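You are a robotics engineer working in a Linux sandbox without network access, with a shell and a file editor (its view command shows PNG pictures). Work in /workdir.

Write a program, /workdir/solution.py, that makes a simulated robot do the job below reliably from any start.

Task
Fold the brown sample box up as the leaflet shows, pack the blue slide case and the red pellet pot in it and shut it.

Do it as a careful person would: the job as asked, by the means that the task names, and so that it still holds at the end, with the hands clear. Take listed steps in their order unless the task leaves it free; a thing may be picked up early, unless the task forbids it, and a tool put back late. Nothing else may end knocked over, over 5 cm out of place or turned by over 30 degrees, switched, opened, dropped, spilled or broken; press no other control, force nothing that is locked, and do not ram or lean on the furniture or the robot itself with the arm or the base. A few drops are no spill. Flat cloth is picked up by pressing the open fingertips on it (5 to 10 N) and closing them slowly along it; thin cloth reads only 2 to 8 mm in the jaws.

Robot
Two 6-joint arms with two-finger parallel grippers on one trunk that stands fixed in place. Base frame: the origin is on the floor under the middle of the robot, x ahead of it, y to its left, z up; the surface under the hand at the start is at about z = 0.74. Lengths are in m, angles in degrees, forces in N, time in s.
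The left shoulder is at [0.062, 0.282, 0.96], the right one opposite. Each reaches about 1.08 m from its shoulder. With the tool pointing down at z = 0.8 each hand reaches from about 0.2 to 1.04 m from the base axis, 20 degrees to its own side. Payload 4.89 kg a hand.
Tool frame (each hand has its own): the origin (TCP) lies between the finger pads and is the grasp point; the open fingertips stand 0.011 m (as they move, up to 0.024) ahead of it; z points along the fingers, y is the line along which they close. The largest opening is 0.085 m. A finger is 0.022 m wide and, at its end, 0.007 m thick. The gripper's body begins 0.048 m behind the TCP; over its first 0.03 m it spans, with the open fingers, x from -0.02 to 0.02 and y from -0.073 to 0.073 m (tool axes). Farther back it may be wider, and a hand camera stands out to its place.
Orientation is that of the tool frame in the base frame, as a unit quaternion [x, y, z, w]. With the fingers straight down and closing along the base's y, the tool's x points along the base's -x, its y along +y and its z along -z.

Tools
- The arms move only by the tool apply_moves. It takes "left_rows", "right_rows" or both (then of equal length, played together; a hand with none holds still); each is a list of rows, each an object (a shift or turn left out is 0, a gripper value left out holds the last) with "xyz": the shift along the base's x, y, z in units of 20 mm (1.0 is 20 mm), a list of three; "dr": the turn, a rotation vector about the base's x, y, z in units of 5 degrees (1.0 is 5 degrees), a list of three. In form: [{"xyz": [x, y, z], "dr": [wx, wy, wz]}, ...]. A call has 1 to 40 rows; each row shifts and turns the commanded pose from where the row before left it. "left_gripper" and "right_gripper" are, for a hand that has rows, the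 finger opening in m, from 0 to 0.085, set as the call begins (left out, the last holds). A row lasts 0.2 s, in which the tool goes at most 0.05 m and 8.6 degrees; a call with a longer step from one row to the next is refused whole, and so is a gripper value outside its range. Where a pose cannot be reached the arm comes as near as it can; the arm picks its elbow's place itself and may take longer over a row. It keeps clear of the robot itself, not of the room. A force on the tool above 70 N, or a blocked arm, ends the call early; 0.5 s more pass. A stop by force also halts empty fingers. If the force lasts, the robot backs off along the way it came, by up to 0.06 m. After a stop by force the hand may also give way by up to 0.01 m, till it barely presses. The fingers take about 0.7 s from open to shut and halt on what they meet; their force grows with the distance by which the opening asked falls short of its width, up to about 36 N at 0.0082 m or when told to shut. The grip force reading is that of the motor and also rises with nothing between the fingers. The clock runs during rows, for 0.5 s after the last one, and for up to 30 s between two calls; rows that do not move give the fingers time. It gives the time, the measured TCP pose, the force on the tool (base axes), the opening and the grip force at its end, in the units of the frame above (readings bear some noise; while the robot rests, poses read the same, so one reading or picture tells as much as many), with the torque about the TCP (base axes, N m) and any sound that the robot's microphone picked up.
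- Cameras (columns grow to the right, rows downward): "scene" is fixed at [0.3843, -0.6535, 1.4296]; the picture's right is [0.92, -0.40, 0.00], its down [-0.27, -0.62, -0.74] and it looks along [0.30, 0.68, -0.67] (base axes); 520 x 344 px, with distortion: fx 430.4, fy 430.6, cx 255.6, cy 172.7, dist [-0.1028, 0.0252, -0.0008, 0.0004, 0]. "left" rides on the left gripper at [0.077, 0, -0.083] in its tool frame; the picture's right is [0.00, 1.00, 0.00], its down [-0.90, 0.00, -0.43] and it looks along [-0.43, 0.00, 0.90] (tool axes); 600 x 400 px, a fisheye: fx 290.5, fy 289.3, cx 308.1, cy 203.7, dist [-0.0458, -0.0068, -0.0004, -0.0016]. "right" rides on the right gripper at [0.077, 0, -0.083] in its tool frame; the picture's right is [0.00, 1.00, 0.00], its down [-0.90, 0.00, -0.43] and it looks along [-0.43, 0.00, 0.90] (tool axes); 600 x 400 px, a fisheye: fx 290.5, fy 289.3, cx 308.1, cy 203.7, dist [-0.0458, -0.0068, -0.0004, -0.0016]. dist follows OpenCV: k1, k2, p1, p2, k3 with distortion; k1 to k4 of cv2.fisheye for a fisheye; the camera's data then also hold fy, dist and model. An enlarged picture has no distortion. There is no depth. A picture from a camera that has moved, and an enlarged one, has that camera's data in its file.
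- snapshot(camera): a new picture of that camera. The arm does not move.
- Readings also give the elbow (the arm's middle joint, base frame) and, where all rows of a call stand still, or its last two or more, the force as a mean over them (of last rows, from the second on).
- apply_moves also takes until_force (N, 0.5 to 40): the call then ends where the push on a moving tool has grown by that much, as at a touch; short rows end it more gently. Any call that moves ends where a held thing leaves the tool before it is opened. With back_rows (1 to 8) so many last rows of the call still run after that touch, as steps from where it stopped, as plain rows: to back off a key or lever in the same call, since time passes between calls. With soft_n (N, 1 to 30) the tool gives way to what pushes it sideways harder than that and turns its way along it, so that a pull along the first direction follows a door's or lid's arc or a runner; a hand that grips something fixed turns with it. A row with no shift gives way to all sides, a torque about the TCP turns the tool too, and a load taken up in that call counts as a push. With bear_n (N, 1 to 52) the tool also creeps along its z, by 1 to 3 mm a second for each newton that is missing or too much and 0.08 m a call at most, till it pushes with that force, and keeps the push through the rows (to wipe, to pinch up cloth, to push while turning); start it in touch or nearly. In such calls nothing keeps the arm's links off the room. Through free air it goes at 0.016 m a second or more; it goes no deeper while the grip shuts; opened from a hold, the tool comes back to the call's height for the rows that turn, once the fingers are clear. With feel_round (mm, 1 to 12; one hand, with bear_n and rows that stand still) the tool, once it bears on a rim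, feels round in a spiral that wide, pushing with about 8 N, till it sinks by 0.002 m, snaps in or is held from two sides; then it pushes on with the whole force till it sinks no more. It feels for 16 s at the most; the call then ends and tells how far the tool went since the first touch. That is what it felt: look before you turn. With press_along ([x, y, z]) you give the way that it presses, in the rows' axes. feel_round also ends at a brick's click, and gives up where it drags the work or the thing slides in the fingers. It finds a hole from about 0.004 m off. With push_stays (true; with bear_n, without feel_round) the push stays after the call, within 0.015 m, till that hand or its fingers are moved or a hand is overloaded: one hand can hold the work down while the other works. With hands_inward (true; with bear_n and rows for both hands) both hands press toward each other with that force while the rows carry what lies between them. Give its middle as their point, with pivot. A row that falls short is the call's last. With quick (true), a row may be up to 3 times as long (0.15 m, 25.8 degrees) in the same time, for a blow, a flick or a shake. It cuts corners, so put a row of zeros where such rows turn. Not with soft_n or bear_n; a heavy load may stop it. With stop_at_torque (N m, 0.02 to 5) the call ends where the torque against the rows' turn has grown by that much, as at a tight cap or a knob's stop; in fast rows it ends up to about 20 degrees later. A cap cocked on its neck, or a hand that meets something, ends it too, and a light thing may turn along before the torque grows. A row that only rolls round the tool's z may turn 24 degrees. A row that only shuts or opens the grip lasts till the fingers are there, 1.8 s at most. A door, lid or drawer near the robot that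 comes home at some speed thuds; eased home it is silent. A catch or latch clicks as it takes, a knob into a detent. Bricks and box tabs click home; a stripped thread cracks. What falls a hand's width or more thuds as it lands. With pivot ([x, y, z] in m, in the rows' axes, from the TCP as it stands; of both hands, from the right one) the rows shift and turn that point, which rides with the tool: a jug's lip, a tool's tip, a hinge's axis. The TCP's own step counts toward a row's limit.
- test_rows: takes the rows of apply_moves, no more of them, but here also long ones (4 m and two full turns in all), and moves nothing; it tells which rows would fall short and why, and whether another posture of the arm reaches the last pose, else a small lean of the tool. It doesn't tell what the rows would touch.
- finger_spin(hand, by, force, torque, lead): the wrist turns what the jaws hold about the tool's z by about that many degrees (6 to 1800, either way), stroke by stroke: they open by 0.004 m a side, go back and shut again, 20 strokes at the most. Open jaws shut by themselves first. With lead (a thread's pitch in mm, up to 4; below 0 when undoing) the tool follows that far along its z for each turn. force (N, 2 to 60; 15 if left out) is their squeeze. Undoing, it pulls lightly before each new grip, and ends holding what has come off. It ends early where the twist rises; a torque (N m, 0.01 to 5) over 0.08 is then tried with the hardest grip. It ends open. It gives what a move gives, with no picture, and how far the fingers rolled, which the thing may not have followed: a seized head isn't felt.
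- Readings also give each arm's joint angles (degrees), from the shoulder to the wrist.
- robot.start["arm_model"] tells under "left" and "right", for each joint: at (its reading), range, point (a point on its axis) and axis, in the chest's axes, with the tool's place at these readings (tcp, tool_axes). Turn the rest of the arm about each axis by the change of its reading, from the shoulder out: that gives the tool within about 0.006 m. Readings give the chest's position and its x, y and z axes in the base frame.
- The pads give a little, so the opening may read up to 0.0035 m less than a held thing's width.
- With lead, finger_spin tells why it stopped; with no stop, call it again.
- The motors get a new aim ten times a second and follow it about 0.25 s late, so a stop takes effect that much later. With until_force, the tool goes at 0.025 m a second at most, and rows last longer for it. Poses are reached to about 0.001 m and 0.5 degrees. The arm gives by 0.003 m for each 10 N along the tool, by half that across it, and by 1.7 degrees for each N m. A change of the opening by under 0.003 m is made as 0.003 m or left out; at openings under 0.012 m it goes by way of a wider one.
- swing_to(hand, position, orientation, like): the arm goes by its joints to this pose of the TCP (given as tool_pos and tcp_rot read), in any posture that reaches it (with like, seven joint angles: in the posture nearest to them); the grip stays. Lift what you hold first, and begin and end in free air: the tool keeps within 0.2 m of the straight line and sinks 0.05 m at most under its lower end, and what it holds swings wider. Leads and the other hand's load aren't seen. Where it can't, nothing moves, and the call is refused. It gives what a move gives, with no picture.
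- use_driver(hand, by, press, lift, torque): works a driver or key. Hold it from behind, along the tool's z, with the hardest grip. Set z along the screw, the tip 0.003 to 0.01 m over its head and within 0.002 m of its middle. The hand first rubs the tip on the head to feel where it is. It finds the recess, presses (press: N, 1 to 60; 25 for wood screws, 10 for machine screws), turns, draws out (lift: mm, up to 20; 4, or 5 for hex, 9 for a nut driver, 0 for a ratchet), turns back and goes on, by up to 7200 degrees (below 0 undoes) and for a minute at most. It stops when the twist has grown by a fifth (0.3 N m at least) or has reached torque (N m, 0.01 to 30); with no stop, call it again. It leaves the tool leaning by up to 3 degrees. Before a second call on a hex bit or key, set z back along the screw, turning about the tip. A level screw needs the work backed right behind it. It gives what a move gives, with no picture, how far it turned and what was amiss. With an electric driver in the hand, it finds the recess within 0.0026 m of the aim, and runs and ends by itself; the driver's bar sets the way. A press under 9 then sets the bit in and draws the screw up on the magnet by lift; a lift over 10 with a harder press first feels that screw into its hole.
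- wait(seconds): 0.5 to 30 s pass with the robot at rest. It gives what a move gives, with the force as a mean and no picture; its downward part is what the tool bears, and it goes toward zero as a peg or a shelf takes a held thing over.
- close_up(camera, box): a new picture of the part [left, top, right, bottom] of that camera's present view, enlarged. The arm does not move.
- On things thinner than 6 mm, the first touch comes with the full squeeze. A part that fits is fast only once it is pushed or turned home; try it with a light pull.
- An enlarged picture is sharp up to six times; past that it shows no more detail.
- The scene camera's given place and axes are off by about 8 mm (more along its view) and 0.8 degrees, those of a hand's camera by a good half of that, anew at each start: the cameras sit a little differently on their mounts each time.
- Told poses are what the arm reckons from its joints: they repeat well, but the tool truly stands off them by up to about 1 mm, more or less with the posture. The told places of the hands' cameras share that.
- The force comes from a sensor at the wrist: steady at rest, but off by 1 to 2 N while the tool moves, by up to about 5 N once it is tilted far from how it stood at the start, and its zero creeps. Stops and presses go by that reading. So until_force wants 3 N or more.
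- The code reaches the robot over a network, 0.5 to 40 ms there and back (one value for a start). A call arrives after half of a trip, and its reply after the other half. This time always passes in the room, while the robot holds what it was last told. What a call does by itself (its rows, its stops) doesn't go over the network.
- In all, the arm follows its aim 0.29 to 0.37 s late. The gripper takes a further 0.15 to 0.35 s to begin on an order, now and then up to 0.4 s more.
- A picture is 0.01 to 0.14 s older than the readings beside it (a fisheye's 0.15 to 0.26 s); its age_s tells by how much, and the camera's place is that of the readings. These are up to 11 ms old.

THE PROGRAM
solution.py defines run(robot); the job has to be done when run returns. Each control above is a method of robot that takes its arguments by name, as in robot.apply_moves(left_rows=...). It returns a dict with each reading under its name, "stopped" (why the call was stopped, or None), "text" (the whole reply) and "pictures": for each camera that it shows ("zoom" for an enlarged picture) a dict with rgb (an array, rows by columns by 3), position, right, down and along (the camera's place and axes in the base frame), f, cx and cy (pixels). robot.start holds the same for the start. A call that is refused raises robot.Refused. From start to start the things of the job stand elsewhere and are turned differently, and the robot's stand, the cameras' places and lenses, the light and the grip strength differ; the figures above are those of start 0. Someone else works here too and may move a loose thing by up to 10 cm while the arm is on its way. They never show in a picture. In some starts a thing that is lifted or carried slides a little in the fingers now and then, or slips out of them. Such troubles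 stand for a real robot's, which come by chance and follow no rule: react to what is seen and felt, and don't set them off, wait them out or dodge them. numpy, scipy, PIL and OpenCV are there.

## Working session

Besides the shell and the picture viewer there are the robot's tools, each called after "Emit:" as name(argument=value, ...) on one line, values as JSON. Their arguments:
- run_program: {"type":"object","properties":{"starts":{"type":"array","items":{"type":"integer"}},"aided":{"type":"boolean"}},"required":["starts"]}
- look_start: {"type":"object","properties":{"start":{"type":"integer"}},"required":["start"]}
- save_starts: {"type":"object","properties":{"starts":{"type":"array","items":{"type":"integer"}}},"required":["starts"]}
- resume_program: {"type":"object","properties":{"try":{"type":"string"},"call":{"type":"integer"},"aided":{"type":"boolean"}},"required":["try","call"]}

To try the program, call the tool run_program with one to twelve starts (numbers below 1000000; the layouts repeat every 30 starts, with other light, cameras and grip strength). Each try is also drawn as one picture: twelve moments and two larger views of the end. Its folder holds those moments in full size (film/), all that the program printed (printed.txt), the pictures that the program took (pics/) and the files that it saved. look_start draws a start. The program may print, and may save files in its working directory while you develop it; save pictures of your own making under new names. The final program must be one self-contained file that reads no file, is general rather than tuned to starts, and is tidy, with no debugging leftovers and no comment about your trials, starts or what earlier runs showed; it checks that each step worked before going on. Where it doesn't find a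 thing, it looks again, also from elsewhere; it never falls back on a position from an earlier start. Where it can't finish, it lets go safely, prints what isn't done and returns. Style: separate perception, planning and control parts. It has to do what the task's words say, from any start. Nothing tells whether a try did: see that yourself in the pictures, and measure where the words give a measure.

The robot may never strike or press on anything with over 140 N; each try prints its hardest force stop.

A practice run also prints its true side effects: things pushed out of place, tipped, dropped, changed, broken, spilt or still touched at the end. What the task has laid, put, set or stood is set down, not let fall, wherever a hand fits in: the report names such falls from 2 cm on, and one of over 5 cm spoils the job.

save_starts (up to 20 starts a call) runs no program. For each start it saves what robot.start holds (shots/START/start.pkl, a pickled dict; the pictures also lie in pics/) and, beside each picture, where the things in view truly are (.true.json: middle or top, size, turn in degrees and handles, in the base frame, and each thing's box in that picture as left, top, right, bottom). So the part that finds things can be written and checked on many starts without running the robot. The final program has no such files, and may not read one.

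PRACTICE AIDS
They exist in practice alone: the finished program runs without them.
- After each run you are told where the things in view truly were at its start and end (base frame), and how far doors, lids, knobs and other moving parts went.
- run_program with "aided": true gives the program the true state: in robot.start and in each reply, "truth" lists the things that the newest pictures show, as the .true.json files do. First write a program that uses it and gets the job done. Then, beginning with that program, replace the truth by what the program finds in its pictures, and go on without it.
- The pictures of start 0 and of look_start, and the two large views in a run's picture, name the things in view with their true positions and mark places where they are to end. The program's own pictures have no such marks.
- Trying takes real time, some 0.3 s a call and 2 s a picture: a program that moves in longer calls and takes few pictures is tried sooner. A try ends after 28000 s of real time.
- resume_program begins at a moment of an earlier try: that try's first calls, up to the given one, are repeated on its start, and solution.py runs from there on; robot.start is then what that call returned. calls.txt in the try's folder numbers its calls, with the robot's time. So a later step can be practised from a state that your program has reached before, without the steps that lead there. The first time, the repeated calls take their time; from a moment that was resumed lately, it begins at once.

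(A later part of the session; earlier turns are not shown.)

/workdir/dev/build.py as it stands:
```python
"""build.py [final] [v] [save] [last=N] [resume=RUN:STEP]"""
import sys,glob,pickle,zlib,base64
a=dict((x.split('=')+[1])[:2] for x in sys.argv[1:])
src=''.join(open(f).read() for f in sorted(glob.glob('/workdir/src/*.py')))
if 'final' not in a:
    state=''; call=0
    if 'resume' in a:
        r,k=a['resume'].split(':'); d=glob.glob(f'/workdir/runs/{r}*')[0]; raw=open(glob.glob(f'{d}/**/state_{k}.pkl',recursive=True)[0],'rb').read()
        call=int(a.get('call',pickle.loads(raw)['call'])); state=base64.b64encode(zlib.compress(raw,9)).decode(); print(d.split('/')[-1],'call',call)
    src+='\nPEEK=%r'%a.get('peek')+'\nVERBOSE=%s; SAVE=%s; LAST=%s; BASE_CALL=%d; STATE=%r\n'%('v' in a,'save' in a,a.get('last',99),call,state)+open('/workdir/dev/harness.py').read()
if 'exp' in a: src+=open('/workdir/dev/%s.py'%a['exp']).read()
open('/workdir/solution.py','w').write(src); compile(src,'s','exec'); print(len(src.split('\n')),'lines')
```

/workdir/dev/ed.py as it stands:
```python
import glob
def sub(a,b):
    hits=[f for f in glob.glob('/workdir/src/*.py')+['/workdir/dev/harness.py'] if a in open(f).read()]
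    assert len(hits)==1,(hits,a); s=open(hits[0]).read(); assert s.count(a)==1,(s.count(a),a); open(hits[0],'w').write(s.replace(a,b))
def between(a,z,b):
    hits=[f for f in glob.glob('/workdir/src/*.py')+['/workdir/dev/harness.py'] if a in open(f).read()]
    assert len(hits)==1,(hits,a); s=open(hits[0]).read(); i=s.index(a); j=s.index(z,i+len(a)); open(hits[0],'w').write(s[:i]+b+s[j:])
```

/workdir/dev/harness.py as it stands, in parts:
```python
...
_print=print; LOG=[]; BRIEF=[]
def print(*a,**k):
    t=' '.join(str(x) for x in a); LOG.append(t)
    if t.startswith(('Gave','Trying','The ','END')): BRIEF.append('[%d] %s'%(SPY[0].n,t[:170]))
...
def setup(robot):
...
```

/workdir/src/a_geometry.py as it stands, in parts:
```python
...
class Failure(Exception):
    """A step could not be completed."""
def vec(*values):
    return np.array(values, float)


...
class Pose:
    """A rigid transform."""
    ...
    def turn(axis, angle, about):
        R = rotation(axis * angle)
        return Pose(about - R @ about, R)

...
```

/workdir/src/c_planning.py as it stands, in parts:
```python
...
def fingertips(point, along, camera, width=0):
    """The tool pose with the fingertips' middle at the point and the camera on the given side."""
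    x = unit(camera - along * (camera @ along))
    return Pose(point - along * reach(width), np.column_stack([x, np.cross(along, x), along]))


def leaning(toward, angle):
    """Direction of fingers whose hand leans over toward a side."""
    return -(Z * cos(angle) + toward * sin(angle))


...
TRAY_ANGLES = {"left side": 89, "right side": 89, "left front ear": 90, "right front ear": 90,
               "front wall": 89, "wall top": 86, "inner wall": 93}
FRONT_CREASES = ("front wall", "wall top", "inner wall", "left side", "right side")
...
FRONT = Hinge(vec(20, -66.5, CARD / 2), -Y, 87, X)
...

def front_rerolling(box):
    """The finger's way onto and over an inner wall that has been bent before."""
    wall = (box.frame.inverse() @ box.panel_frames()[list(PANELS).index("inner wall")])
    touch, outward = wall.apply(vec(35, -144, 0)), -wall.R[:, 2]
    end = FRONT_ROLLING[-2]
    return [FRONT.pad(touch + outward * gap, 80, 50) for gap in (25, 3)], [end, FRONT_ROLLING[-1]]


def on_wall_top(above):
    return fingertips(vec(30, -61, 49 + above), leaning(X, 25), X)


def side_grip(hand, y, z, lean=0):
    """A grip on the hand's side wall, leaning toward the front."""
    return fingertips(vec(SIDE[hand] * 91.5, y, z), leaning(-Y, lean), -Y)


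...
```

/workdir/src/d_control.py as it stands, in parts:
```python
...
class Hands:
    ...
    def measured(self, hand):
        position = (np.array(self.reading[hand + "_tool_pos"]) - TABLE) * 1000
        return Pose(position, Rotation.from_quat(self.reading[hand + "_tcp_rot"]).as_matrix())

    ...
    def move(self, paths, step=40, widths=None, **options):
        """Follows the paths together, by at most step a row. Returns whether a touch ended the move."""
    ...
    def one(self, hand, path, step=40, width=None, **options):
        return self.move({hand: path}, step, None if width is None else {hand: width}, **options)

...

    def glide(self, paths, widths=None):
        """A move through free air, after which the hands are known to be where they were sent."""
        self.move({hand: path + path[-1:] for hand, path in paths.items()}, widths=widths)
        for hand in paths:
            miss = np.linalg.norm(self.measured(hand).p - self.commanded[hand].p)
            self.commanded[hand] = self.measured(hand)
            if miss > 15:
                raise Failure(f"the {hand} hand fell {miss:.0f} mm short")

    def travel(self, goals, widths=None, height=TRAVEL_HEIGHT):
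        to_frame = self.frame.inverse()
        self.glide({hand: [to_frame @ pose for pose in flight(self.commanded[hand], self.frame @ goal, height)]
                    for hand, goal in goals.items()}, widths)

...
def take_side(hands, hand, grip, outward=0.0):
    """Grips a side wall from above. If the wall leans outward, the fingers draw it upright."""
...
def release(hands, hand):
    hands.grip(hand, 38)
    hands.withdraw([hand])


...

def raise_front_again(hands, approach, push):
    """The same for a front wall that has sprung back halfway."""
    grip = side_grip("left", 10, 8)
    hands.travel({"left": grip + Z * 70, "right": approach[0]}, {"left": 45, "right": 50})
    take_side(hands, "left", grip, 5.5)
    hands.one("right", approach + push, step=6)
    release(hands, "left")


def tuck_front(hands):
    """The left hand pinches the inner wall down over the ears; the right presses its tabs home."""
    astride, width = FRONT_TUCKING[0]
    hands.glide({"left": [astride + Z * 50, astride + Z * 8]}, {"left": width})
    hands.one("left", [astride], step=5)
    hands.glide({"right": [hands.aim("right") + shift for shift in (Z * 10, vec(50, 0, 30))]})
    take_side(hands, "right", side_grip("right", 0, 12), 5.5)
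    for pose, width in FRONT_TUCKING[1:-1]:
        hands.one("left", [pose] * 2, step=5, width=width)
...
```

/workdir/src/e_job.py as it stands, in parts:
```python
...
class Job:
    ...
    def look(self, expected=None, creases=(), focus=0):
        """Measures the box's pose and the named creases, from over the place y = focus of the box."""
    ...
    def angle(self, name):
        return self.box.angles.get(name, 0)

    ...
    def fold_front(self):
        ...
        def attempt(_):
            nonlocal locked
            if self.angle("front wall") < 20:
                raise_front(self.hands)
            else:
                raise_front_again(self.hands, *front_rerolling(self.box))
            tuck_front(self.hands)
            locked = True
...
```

Emit:
resume_program(try="039_start4", call=116, aided=true)

```text
start 4: the program crashed; ended at 303 s after 34 calls; force stops 0; side effects: none; picture: runs/042_start4/film.png
truly, at the start (base frame, m): brown sample box middle [0.567, 0.259, 0.741], turned -95.0 degrees; blue slide case middle [0.517, 0.024, 0.753], turned 33.0 degrees; brown sample box inside top [0.568, 0.259, 0.743], turned -95.0 degrees; red pellet pot middle [0.553, -0.041, 0.753], turned 19.0 degrees; grey sample tray middle [0.536, -0.011, 0.744], turned 29.0 degrees; brown sample box left side middle [0.577, 0.371, 0.741], turned to 0.0 degrees (shut 90.0, open 0.0); brown sample box left front ear middle [0.489, 0.379, 0.741], turned to -0.0 degrees (shut 90.0, open 0.0); brown sample box right back ear middle [0.642, 0.139, 0.741], turned to 0.0 degrees (shut 90.0, open 0.0); brown sample box left back ear middle [0.663, 0.362, 0.741], turned to 0.0 degrees (shut 90.0, open 0.0); brown sample box right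 side middle [0.556, 0.147, 0.741], turned to 0.0 degrees (shut 90.0, open 0.0); brown sample box right lid wing middle [0.728, 0.141, 0.741], turned to 0.0 degrees (shut 90.0, open 0.0); yellow lens cloth middle [0.73, -0.332, 0.762], its own corners [[0.696, -0.252, 0.741], [0.686, -0.324, 0.758], [0.746, -0.465, 0.741], [0.699, -0.349, 0.768]], 18% lying open; brown sample box right front ear middle [0.467, 0.156, 0.741], turned to -0.0 degrees (shut 90.0, open 0.0); brown sample box left lid wing middle [0.747, 0.344, 0.741], turned to 0.0 degrees (shut 90.0, open 0.0); brown sample box front wall middle [0.48, 0.267, 0.741], turned to -0.0 degrees (shut 90.0, open 0.0); brown sample box wall top middle [0.456, 0.27, 0.741], turned to -0.0 degrees (shut 90.0, open 0.0)
truly, at the end (base frame, m): brown sample box middle [0.522, 0.291, 0.742], turned -79.0 degrees; blue slide case middle [0.517, 0.024, 0.753], turned 33.0 degrees; brown sample box inside top [0.523, 0.291, 0.743], turned -79.0 degrees; red pellet pot middle [0.553, -0.041, 0.753], turned 19.0 degrees; brown sample box inner wall middle [0.43, 0.273, 0.794], turned to 22.0 degrees (shut 90.0, open 0.0); brown sample box wall top middle [0.425, 0.272, 0.771], turned to 44.0 degrees (shut 90.0, open 0.0); brown sample box left front ear middle [0.437, 0.358, 0.772], turned to 73.8 degrees (shut 90.0, open 0.0); brown sample box right side middle [0.541, 0.193, 0.761], turned to 67.1 degrees (shut 90.0, open 0.0); brown sample box front wall middle [0.441, 0.275, 0.755], turned to 40.0 degrees (shut 90.0, open 0.0); brown sample box right front ear middle [0.471, 0.204, 0.77], turned to 81.3 degrees (shut 90.0, open 0.0); brown sample box right back ear middle [0.603, 0.227, 0.769], turned to 79.8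 degrees (shut 90.0, open 0.0); brown sample box left side middle [0.502, 0.392, 0.759], turned to 56.3 degrees (shut 90.0, open 0.0); brown sample box left back ear middle [0.571, 0.386, 0.771], turned to 80.8 degrees (shut 90.0, open 0.0); brown sample box back wall middle [0.607, 0.308, 0.742], turned to -0.0 degrees (shut 90.0, open 0.0); brown sample box right lid wing middle [0.71, 0.224, 0.742], turned to 0.0 degrees (shut 90.0, open 0.0); grey sample tray middle [0.536, -0.011, 0.744], turned 29.0 degrees
truly, parts that move: brown sample box left side turns from 90 (shut) to 0 (open) degrees: 0 at the start, 0 to 90.5 on the way, 56.3 at the end; brown sample box left front ear turns from 90 (shut) to 0 (open) degrees: -0 at the start, -0 to 100.9 on the way, 73.8 at the end; brown sample box right back ear turns from 90 (shut) to 0 (open) degrees: 0 at the start, 0 to 80 on the way, 79.8 at the end; brown sample box left back ear turns from 90 (shut) to 0 (open) degrees: 0 at the start, 0 to 81 on the way, 80.8 at the end; brown sample box right side turns from 90 (shut) to 0 (open) degrees: 0 at the start, 0 to 90 on the way, 67.1 at the end; brown sample box right lid wing turns from 90 (shut) to 0 (open) degrees: 0 at the start, 0 to 0 on the way, 0 at the end; brown sample box right front ear turns from 90 (shut) to 0 (open) degrees: -0 at the start, -0 to 93.6 on the way, 81.3 at the end; brown sample box left lid wing turns from 90 (shut) to 0 (open) degrees: 0 at the start, 0 to 0 on the way, 0 at the end
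[147] Trying again: the inner wall does not come upright
Traceback (most recent call last):
  File "solution.py", line 1195, in insist
    attempt(number)
    ~~~~~~~^^^^^^^^
  File "solution.py", line 1300, in attempt
    tuck_front(self.hands)
    ~~~~~~~~~~^^^^^^^^^^^^
  File "solution.py", line 1055, in tuck_front
    raise Failure("the inner wall does not come upright")
<run_path>.Failure: the inner wall does not come upright

During handling of the above exception, another exception occurred:

Traceback (most recent call last):
  File "solution.py", line 1449, in run
    try: run_(robot)
         ~~~~^^^^^^^
  File "solution.py", line 1476, in run_
    job.fold_front()
    ~~~~~~~~~~~~~~^^
  File "solution.py", line 1302, in fold_front
    self.insist(lambda: locked, attempt, lambda: self.look(TRAY_ANGLES, () if locked else FRONT_CREASES),
    ~~~~~~~~~~~^^^^^^^^^^^^^^^^^^^^^^^^^^^^^^^^^^^^^^^^^^^^^^^^^^^^^^^^^^^^^^^^^^^^^^^^^^^^^^^^^^^^^^^^^^
  File "solution.py", line 1198, in insist
    self.hands.let_go()
    ~~~~~~~~~~~~~~~~~^^
  File "solution.py", line 897, in let_go
    self.withdraw(low)
    ~~~~~~~~~~~~~^^^^^
  File "solution.py", line 887, in withdraw
    self.glide({hand: [self.aim(hand) @ Pose(-Z * distance)] for hand in hands})
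    ~~~~~~~~~~^^^^^^^^^^^^^^^^^^^^^^^^^^^^^^^^^^^^^^^^^^^^^^^^^^^^^^^^^^^^^^^^^^
  File "solution.py", line 878, in glide
    raise Failure(f"the {hand} hand fell {miss:.0f} mm short")
<run_path>.Failure: the left hand fell 18 mm short
```

```bash
cd /workdir; cut -c1-170 runs/042_start4/log.txt
```

```text
[119] look [503.2 280.3 -77.1] err [0.1 0.1 0.3] tilt 0 | FW 53 WT 51 IW 41 LS 67 RS 66 | true LS 67 RS 67 FW 53 IW 36 WT 56 LBE 81 RBE 80 LFE 81 RFE 81
    [120] l [-90.9   8.9  79.6] e[ 0.6 -1.1 -0.5] F[ 0.4 -0.4  0.7] w44.9 r [ 35.3 -56.9  84.5] e[ 0.1 -1.3  0.6] F[-0.1  0.5 -0.7] w49.9
    [121] l [-97.   10.   10.1] e[ 0.  -0.1  0. ] F[ 0.2 -0.8  0.5] w44.9
    [122] l [-91.5  10.9   7.7] e[-0.   0.8 -0.1] F[-0.2 -0.4  0.2] w18.0
    [123] l [-91.3  10.7   8.6] e[0.1 0.8 0.7] F[ 0.  -0.7  2.3] w2.9
    [124] r [35.  -4.  49.1] e[0.1 0.7 0.7] F[-0.8  0.1  2.3] w49.9
    [125] l [-91.5  10.6   8.8] e[-0.   0.7 -0.4] F[ 0.3 -0.8  0.5] w37.9
    [126] l [-91.3  10.   98.7] e[ 0.1  0.  -0.5] F[-0.1 -0.9 -0.2] w37.9
    [127] l [-45.7 -53.   47.6] e[-0.8 -1.3  0.3] F[ 0.3 -0.9  4.1] w51.6
    [128] l [-44.9 -52.   39.9] e[0.1 0.1 0.4] F[-0.8 -1.6  4.9] w53.6
    [129] r [84.9 -4.2 78.5] e[0.  0.5 0.1] F[-1.7  0.2  1. ] w49.9
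    [130] r [97.6  0.7 15. ] e[0.5 0.8 0.9] F[-0.7 -0.7  1.1] w45.1
    [131] r [91.9 -0.4 11.7] e[ 0.5 -0.4 -0.1] F[ 0.4 -0.1  1.2] w18.0
    [132] r [92.1 -0.3 12. ] e[ 0.7 -0.4  0.1] F[1.4 0.4 1.5] w2.9
    [133] l [-44.7 -47.9  34.1] e[0.2 1.6 0.2] F[-1.8 -2.4  4.9] w51.6
    [134] l [-44.8 -47.7  28.2] e[0.2 0.8 1. ] F[ 1.2 -2.9  7.5] w54.0
    [135] l [-44.8 -48.   20.5] e[0.2 1.2 0.6] F[-0.2 -2.3  6. ] w57.6
  [136] stopped: stopped in row 3 (left hand): the held thing left the tool; the commanded pose is now the measured one
    [137] l [-44.8 -50.9  14.6] e[ 0.1 -0.   0.5] F[ 0.  -1.6  5.1] w58.3
    [138] l [-45.2 -53.1  12.1] e[-0.2  0.4  0.2] F[ 0.8 -2.4  4.7] w61.2
    [139] l [-44.8 -56.6  11.6] e[0.1 0.5 0.3] F[-0.7 -2.1  4.6] w61.2
    [140] l [-45.  -63.   10.4] e[-0.   0.  -0.2] F[ 0.  -0.8  3.7] w57.1
    [141] l [-44.9 -63.3  13.5] e[ 0.1 -0.3 -0.3] F[-0.  -1.9  3.8] w69.6
    [142] l [-44.9 -63.3  13.3] e[ 0.1 -0.3 -0.3] F[-0.5 -1.7  4. ] w69.1
    [143] l [-44.9 -63.2  18.1] e[ 0.  -0.2 -0.4] F[ 0.4 -0.6 -0.4] w83.5
    [144] l [-45.  -63.8  11.5] e[ 0.  -1.   5.3] F[-2.9 -6.5 16. ] w21.1
    [145] l [-44.9 -63.2  19. ] e[ 0.1 -0.2 12.6] F[ 0.4 -1.7 -0.4] w25.2
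    [146] l [-44.7 -62.8  21.4] e[ 0.3  0.1 15.4] F[-0.6 -2.9  8.1] w12.0
    [147] l [-44.7 -63.6  23.4] e[ 0.3 -0.8 17.4] F[-0.6 -2.8  0.6] w16.3
Trying again: the inner wall does not come upright
    [148] l [-44.7 -63.7  24.2] e[-0.  -0.1  0. ] F[ 0.4 -1.2  0.3] w31.6
    [149] r [91.6  0.4 12. ] e[-0.1 -0.3 -0.2] F[-0.3 -0.2  0.5] w18.0
    [150] l [-45.4 -63.9  96. ] e[ -0.7   0.5 -18.2] F[ 0.8 -1.  -0.2] w31.6 r [ 91.4   0.3 102. ] e[ 0.  -0.7 -0.2] F[-1.1  0.1  0.5] w18.0
```

View /workdir/runs/042_start4/film.png

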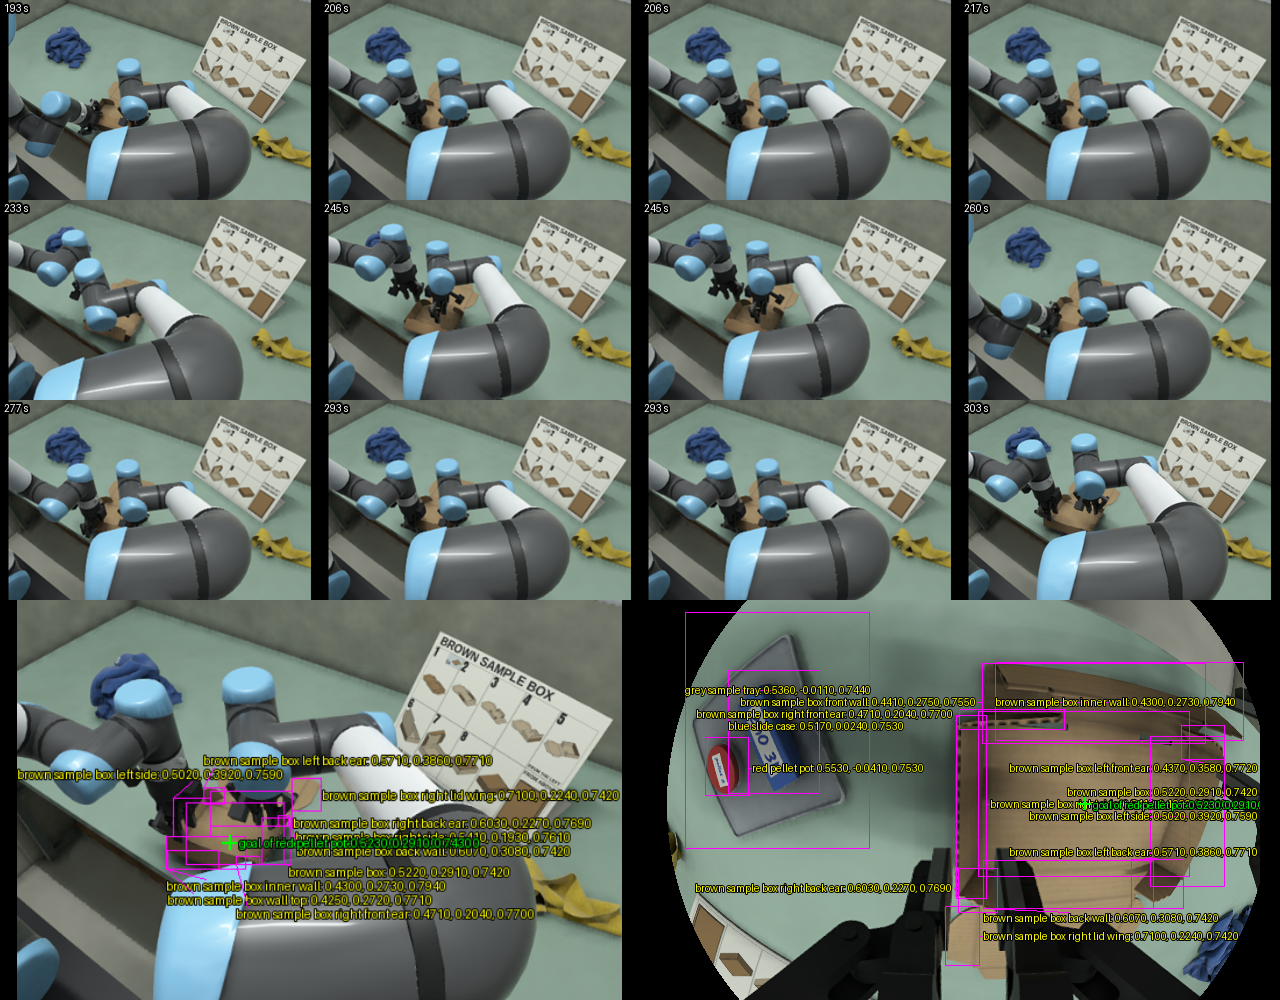

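```bash
cd /workdir; python3 - <<'E'
import sys; sys.path.insert(0,'dev')
from ed import *
between('def front_rerolling(box):','def on_wall_top','')
between('def on_wall_top(above):','def side_grip(','''def on_wall_top(above, angle=90):
    """The right hand's shut fingers over the top of the front wall, which stands at this angle."""
    return Pose.turn(X, 90 - angle, FRONT.point) @ fingertips(vec(30, -61, 49 + above), leaning(X, 25), X)


''')
between('def raise_front_again(','def tuck_front','''def raise_front_again(hands, angle):
    """A front wall that has sprung back to this angle is carried up by its top."""
    grip = side_grip("left", 10, 8)
    hands.travel({"left": grip + Z * 70, "right": on_wall_top(25, angle)}, {"left": 45, "right": 0})
    take_side(hands, "left", grip, 5.5)
    hands.one("right", [on_wall_top(-5, a) for a in np.linspace(angle, 92, 7)], step=6)
    release(hands, "left")


''')
sub('raise_front_again(self.hands, *front_rerolling(self.box))','raise_front_again(self.hands, self.angle("front wall"))')
between('    def glide(self','    def travel(','''    def glide(self, paths, widths=None):
        """A move through free air, after which the hands are known to be where they were sent."""
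        for _ in range(3):
            self.move({hand: path + path[-1:] for hand, path in paths.items()}, widths=widths)
            miss = max(np.linalg.norm(self.measured(hand).p - self.commanded[hand].p) for hand in paths)
            self.commanded.update({hand: self.measured(hand) for hand in paths})
            if miss < 3:
                return
            paths = {hand: path[-1:] for hand, path in paths.items()}
        if miss > 15:
            raise Failure(f"a hand fell {miss:.0f} mm short")

''')
E
cat > dev/x1.py <<'E'

def run_(robot):
    job,hands=setup(robot)
    job.look(TRAY_ANGLES,FRONT_CREASES)
    hands.frame=job.box.frame
    try:
        raise_front_again(hands,job.angle('front wall')); tuck_front(hands)
    except Failure as f: print('Gave',f)
    for l in LOG: _print(l[:100])
E
python3 dev/build.py v resume=039_start4:4 call=116 exp=x1
```

```text
039_start4 call 116
1477 lines
```

Emit:
resume_program(try="039_start4", call=116, aided=true)

```text
start 4: the program ran to its end; ended at 290 s after 35 calls; force stops 0; side effects: none; picture: runs/043_start4/film.png
truly, at the start (base frame, m): brown sample box middle [0.567, 0.259, 0.741], turned -95.0 degrees; blue slide case middle [0.517, 0.024, 0.753], turned 33.0 degrees; brown sample box inside top [0.568, 0.259, 0.743], turned -95.0 degrees; red pellet pot middle [0.553, -0.041, 0.753], turned 19.0 degrees; grey sample tray middle [0.536, -0.011, 0.744], turned 29.0 degrees; brown sample box left side middle [0.577, 0.371, 0.741], turned to 0.0 degrees (shut 90.0, open 0.0); brown sample box left front ear middle [0.489, 0.379, 0.741], turned to -0.0 degrees (shut 90.0, open 0.0); brown sample box right back ear middle [0.642, 0.139, 0.741], turned to 0.0 degrees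 (shut 90.0, open 0.0); brown sample box left back ear middle [0.663, 0.362, 0.741], turned to 0.0 degrees (shut 90.0, open 0.0); brown sample box right side middle [0.556, 0.147, 0.741], turned to 0.0 degrees (shut 90.0, open 0.0); brown sample box right lid wing middle [0.728, 0.141, 0.741], turned to 0.0 degrees (shut 90.0, open 0.0); yellow lens cloth middle [0.73, -0.332, 0.762], its own corners [[0.696, -0.252, 0.741], [0.686, -0.324, 0.758], [0.746, -0.465, 0.741], [0.699, -0.349, 0.768]], 18% lying open; brown sample box right front ear middle [0.467, 0.156, 0.741], turned to -0.0 degrees (shut 90.0, open 0.0); brown sample box left lid wing middle [0.747, 0.344, 0.741], turned to 0.0 degrees (shut 90.0, open 0.0); brown sample box front wall middle [0.48, 0.267, 0.741], turned to -0.0 degrees (shut 90.0, open 0.0); brown sample box wall top middle [0.456, 0.27, 0.741], turned to -0.0 degrees (shut 90.0, open 0.0)
truly, at the end (base frame, m): brown sample box middle [0.506, 0.275, 0.742], turned -76.0 degrees; blue slide case middle [0.517, 0.024, 0.753], turned 33.0 degrees; brown sample box inside top [0.508, 0.276, 0.743], turned -76.0 degrees; red pellet pot middle [0.553, -0.041, 0.753], turned 19.0 degrees; brown sample box wall top middle [0.444, 0.26, 0.783], turned to 89.8 degrees (shut 90.0, open 0.0); brown sample box right front ear middle [0.46, 0.196, 0.762], turned to 89.5 degrees (shut 90.0, open 0.0); brown sample box left front ear middle [0.429, 0.325, 0.762], turned to 89.5 degrees (shut 90.0, open 0.0); brown sample box inner wall middle [0.448, 0.261, 0.762], turned to 89.2 degrees (shut 90.0, open 0.0); brown sample box front wall middle [0.441, 0.26, 0.762], turned to 89.3 degrees (shut 90.0, open 0.0); brown sample box right side middle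 [0.528, 0.186, 0.762], turned to 89.1 degrees (shut 90.0, open 0.0); brown sample box left side middle [0.484, 0.365, 0.762], turned to 89.1 degrees (shut 90.0, open 0.0); brown sample box right back ear middle [0.588, 0.225, 0.762], turned to 79.8 degrees (shut 90.0, open 0.0); brown sample box left back ear middle [0.555, 0.358, 0.762], turned to 80.8 degrees (shut 90.0, open 0.0); brown sample box back wall middle [0.591, 0.296, 0.742], turned to -0.0 degrees (shut 90.0, open 0.0); grey sample tray middle [0.536, -0.011, 0.744], turned 29.0 degrees; brown sample box right lid wing middle [0.697, 0.217, 0.742], turned to 0.0 degrees (shut 90.0, open 0.0)
truly, parts that move: brown sample box left side turns from 90 (shut) to 0 (open) degrees: 0 at the start, 0 to 90.1 on the way, 89.1 at the end; brown sample box left front ear turns from 90 (shut) to 0 (open) degrees: -0 at the start, -0 to 90.1 on the way, 89.5 at the end; brown sample box right back ear turns from 90 (shut) to 0 (open) degrees: 0 at the start, 0 to 79.9 on the way, 79.8 at the end; brown sample box left back ear turns from 90 (shut) to 0 (open) degrees: 0 at the start, 0 to 80.9 on the way, 80.8 at the end; brown sample box right side turns from 90 (shut) to 0 (open) degrees: 0 at the start, 0 to 89.7 on the way, 89.1 at the end; brown sample box right lid wing turns from 90 (shut) to 0 (open) degrees: 0 at the start, 0 to 0 on the way, 0 at the end; brown sample box right front ear turns from 90 (shut) to 0 (open) degrees: -0 at the start, -0 to 141.8 on the way, 89.5 at the end; brown sample box left lid wing turns from 90 (shut) to 0 (open) degrees: 0 at the start, 0 to 0 on the way, 0 at the end
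[119] look [503.5 280.4 -77.1] err [0.1 0.5 0.3] tilt 0 | FW 52 WT 54 IW 39 LS 67 RS 66 | true LS 67
    [120] l [-92.1  10.   80. ] e[-0.6  0.  -0.1] F[ 0.2 -0.6  0.5] w44.9 r [  29.6 -107.8   61.4] e
    [121] l [-97.1   9.6   9.8] e[-0.1 -0.4 -0.3] F[ 0.1 -0.8  0.1] w44.9
    [122] l [-91.1   9.9   7.4] e[ 0.4 -0.1 -0.4] F[ 0.4 -1.1  0.3] w17.5
    [123] l [-91.1  10.    8.2] e[ 0.3 -0.1  0.3] F[ 0.2 -0.7  1.2] w2.9
    [124] r [ 28.7 -58.8  50.8] e[-1.2  0.7  6.9] F[-1.4 -2.2 16.6] w0.0
    [125] l [-92.   11.1   9.6] e[-0.4  1.   0.4] F[ 0.1 -1.   0.5] w37.9
    [126] l [-91.3   9.8  99.1] e[ 0.3 -0.3 -0.1] F[ 0.1 -1.   0.4] w37.9
    [127] l [-45.  -51.2  46.8] e[0.1 0.2 0.3] F[-0.1  0.   1. ] w46.8
    [128] l [-45.4 -50.8  38.1] e[-0.5  0.8 -0.3] F[ 0.3 -0.5  1.4] w46.8
    [129] r [ 80.1 -59.7  73.8] e[ 0.1 -0.2  0. ] F[-1.  -0.2  2. ] w0.0
    [130] r [97.2  0.1 15. ] e[0.3 0.  0.9] F[-0.8  0.5  0.6] w45.1
    [131] r [91.4 -0.1 11.6] e[-0.1 -0.2 -0.2] F[0.3 0.4 1. ] w18.7
    [132] r [91.1 -0.2 11.7] e[-0.2 -0.3 -0.2] F[-1.3 -0.3  0.6] w3.2
    [133] l [-44.8 -47.7  33.4] e[0.1 1.2 0.4] F[-0.3  0.2  4.5] w45.1
    [134] l [-45.4 -47.1  26.1] e[-0.4  1.   0.7] F[ 0.6 -0.5  3.1] w42.8
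    [135] l [-45.1 -47.7  17.2] e[-0.1  1.   0.2] F[-0.  -0.2  3. ] w40.0
    [136] l [-45.3 -49.1  10.2] e[-0.3  1.5 -0.3] F[-0.2  0.1  2.7] w35.5
    [137] l [-44.8 -52.3   7.5] e[0.2 1.3 0.4] F[-0.   1.3  2.2] w30.0
    [138] l [-44.4 -54.7   6.5] e[0.5 2.2 0.4] F[1.7 3.1 2.1] w24.0
    [139] l [-44.5 -60.7   5.9] e[ 0.5  2.3 -0.1] F[0.3 4.8 2.4] w10.0
    [140] r [90.4 -1.4 13. ] e[-1.  -1.4 -0.2] F[-0.5 -0.1  0.5] w37.9
    [141] r [ 91.3  -0.4 102.8] e[-0.3 -0.5 -0.4] F[-0.4 -0.7 -0.4] w37.9
    [142] r [ 30.7 -60.9  55.1] e[0.5 0.1 0.2] F[-1.3  0.5  2.8] w0.0
    [143] r [ 30.9 -61.1  50.5] e[ 0.3 -0.2  1.3] F[-0.9  0.5  5.2] w0.0
    [144] r [ 30.9 -61.   50.1] e[ 0.3 -0.1  6.1] F[ 0.6 -1.8 14.8] w0.0
    [145] r [ 30.7 -60.6  49.7] e[0.1 0.3 7.7] F[ 1.2 -3.2 19.4] w0.0
  [146] heard click, click
    [146] l [-45.3 -62.4   5.8] e[-0.3  0.6 -0.2] F[ 0.3 -0.4 -0.3] w14.4
    [147] r [ 30.7 -59.5  48.3] e[ 0.2  1.3 14.1] F[ 3.7 -3.3 31.8] w0.0
    [148] r [ 30.8 -59.4  48.2] e[ 0.3  1.4 17. ] F[ 3.9 -4.2 37.5] w0.0
    [149] r [ 60.  -60.9  94.2] e[ 0.3 -0.1 -0.7] F[-1.1  0.4  1.8] w0.0
    [150] l [-45.3 -62.1   7. ] e[-0.2  0.9 -0.5] F[ 0.3 -0.6  0. ] w38.4
    [151] l [-45.  -61.8  96.7] e[ 0.1  1.3 -0.8] F[ 0.5 -0.5 -0.3] w38.4
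```

```bash
cd /workdir; python3 dev/build.py v save
```

```text
1468 lines
```

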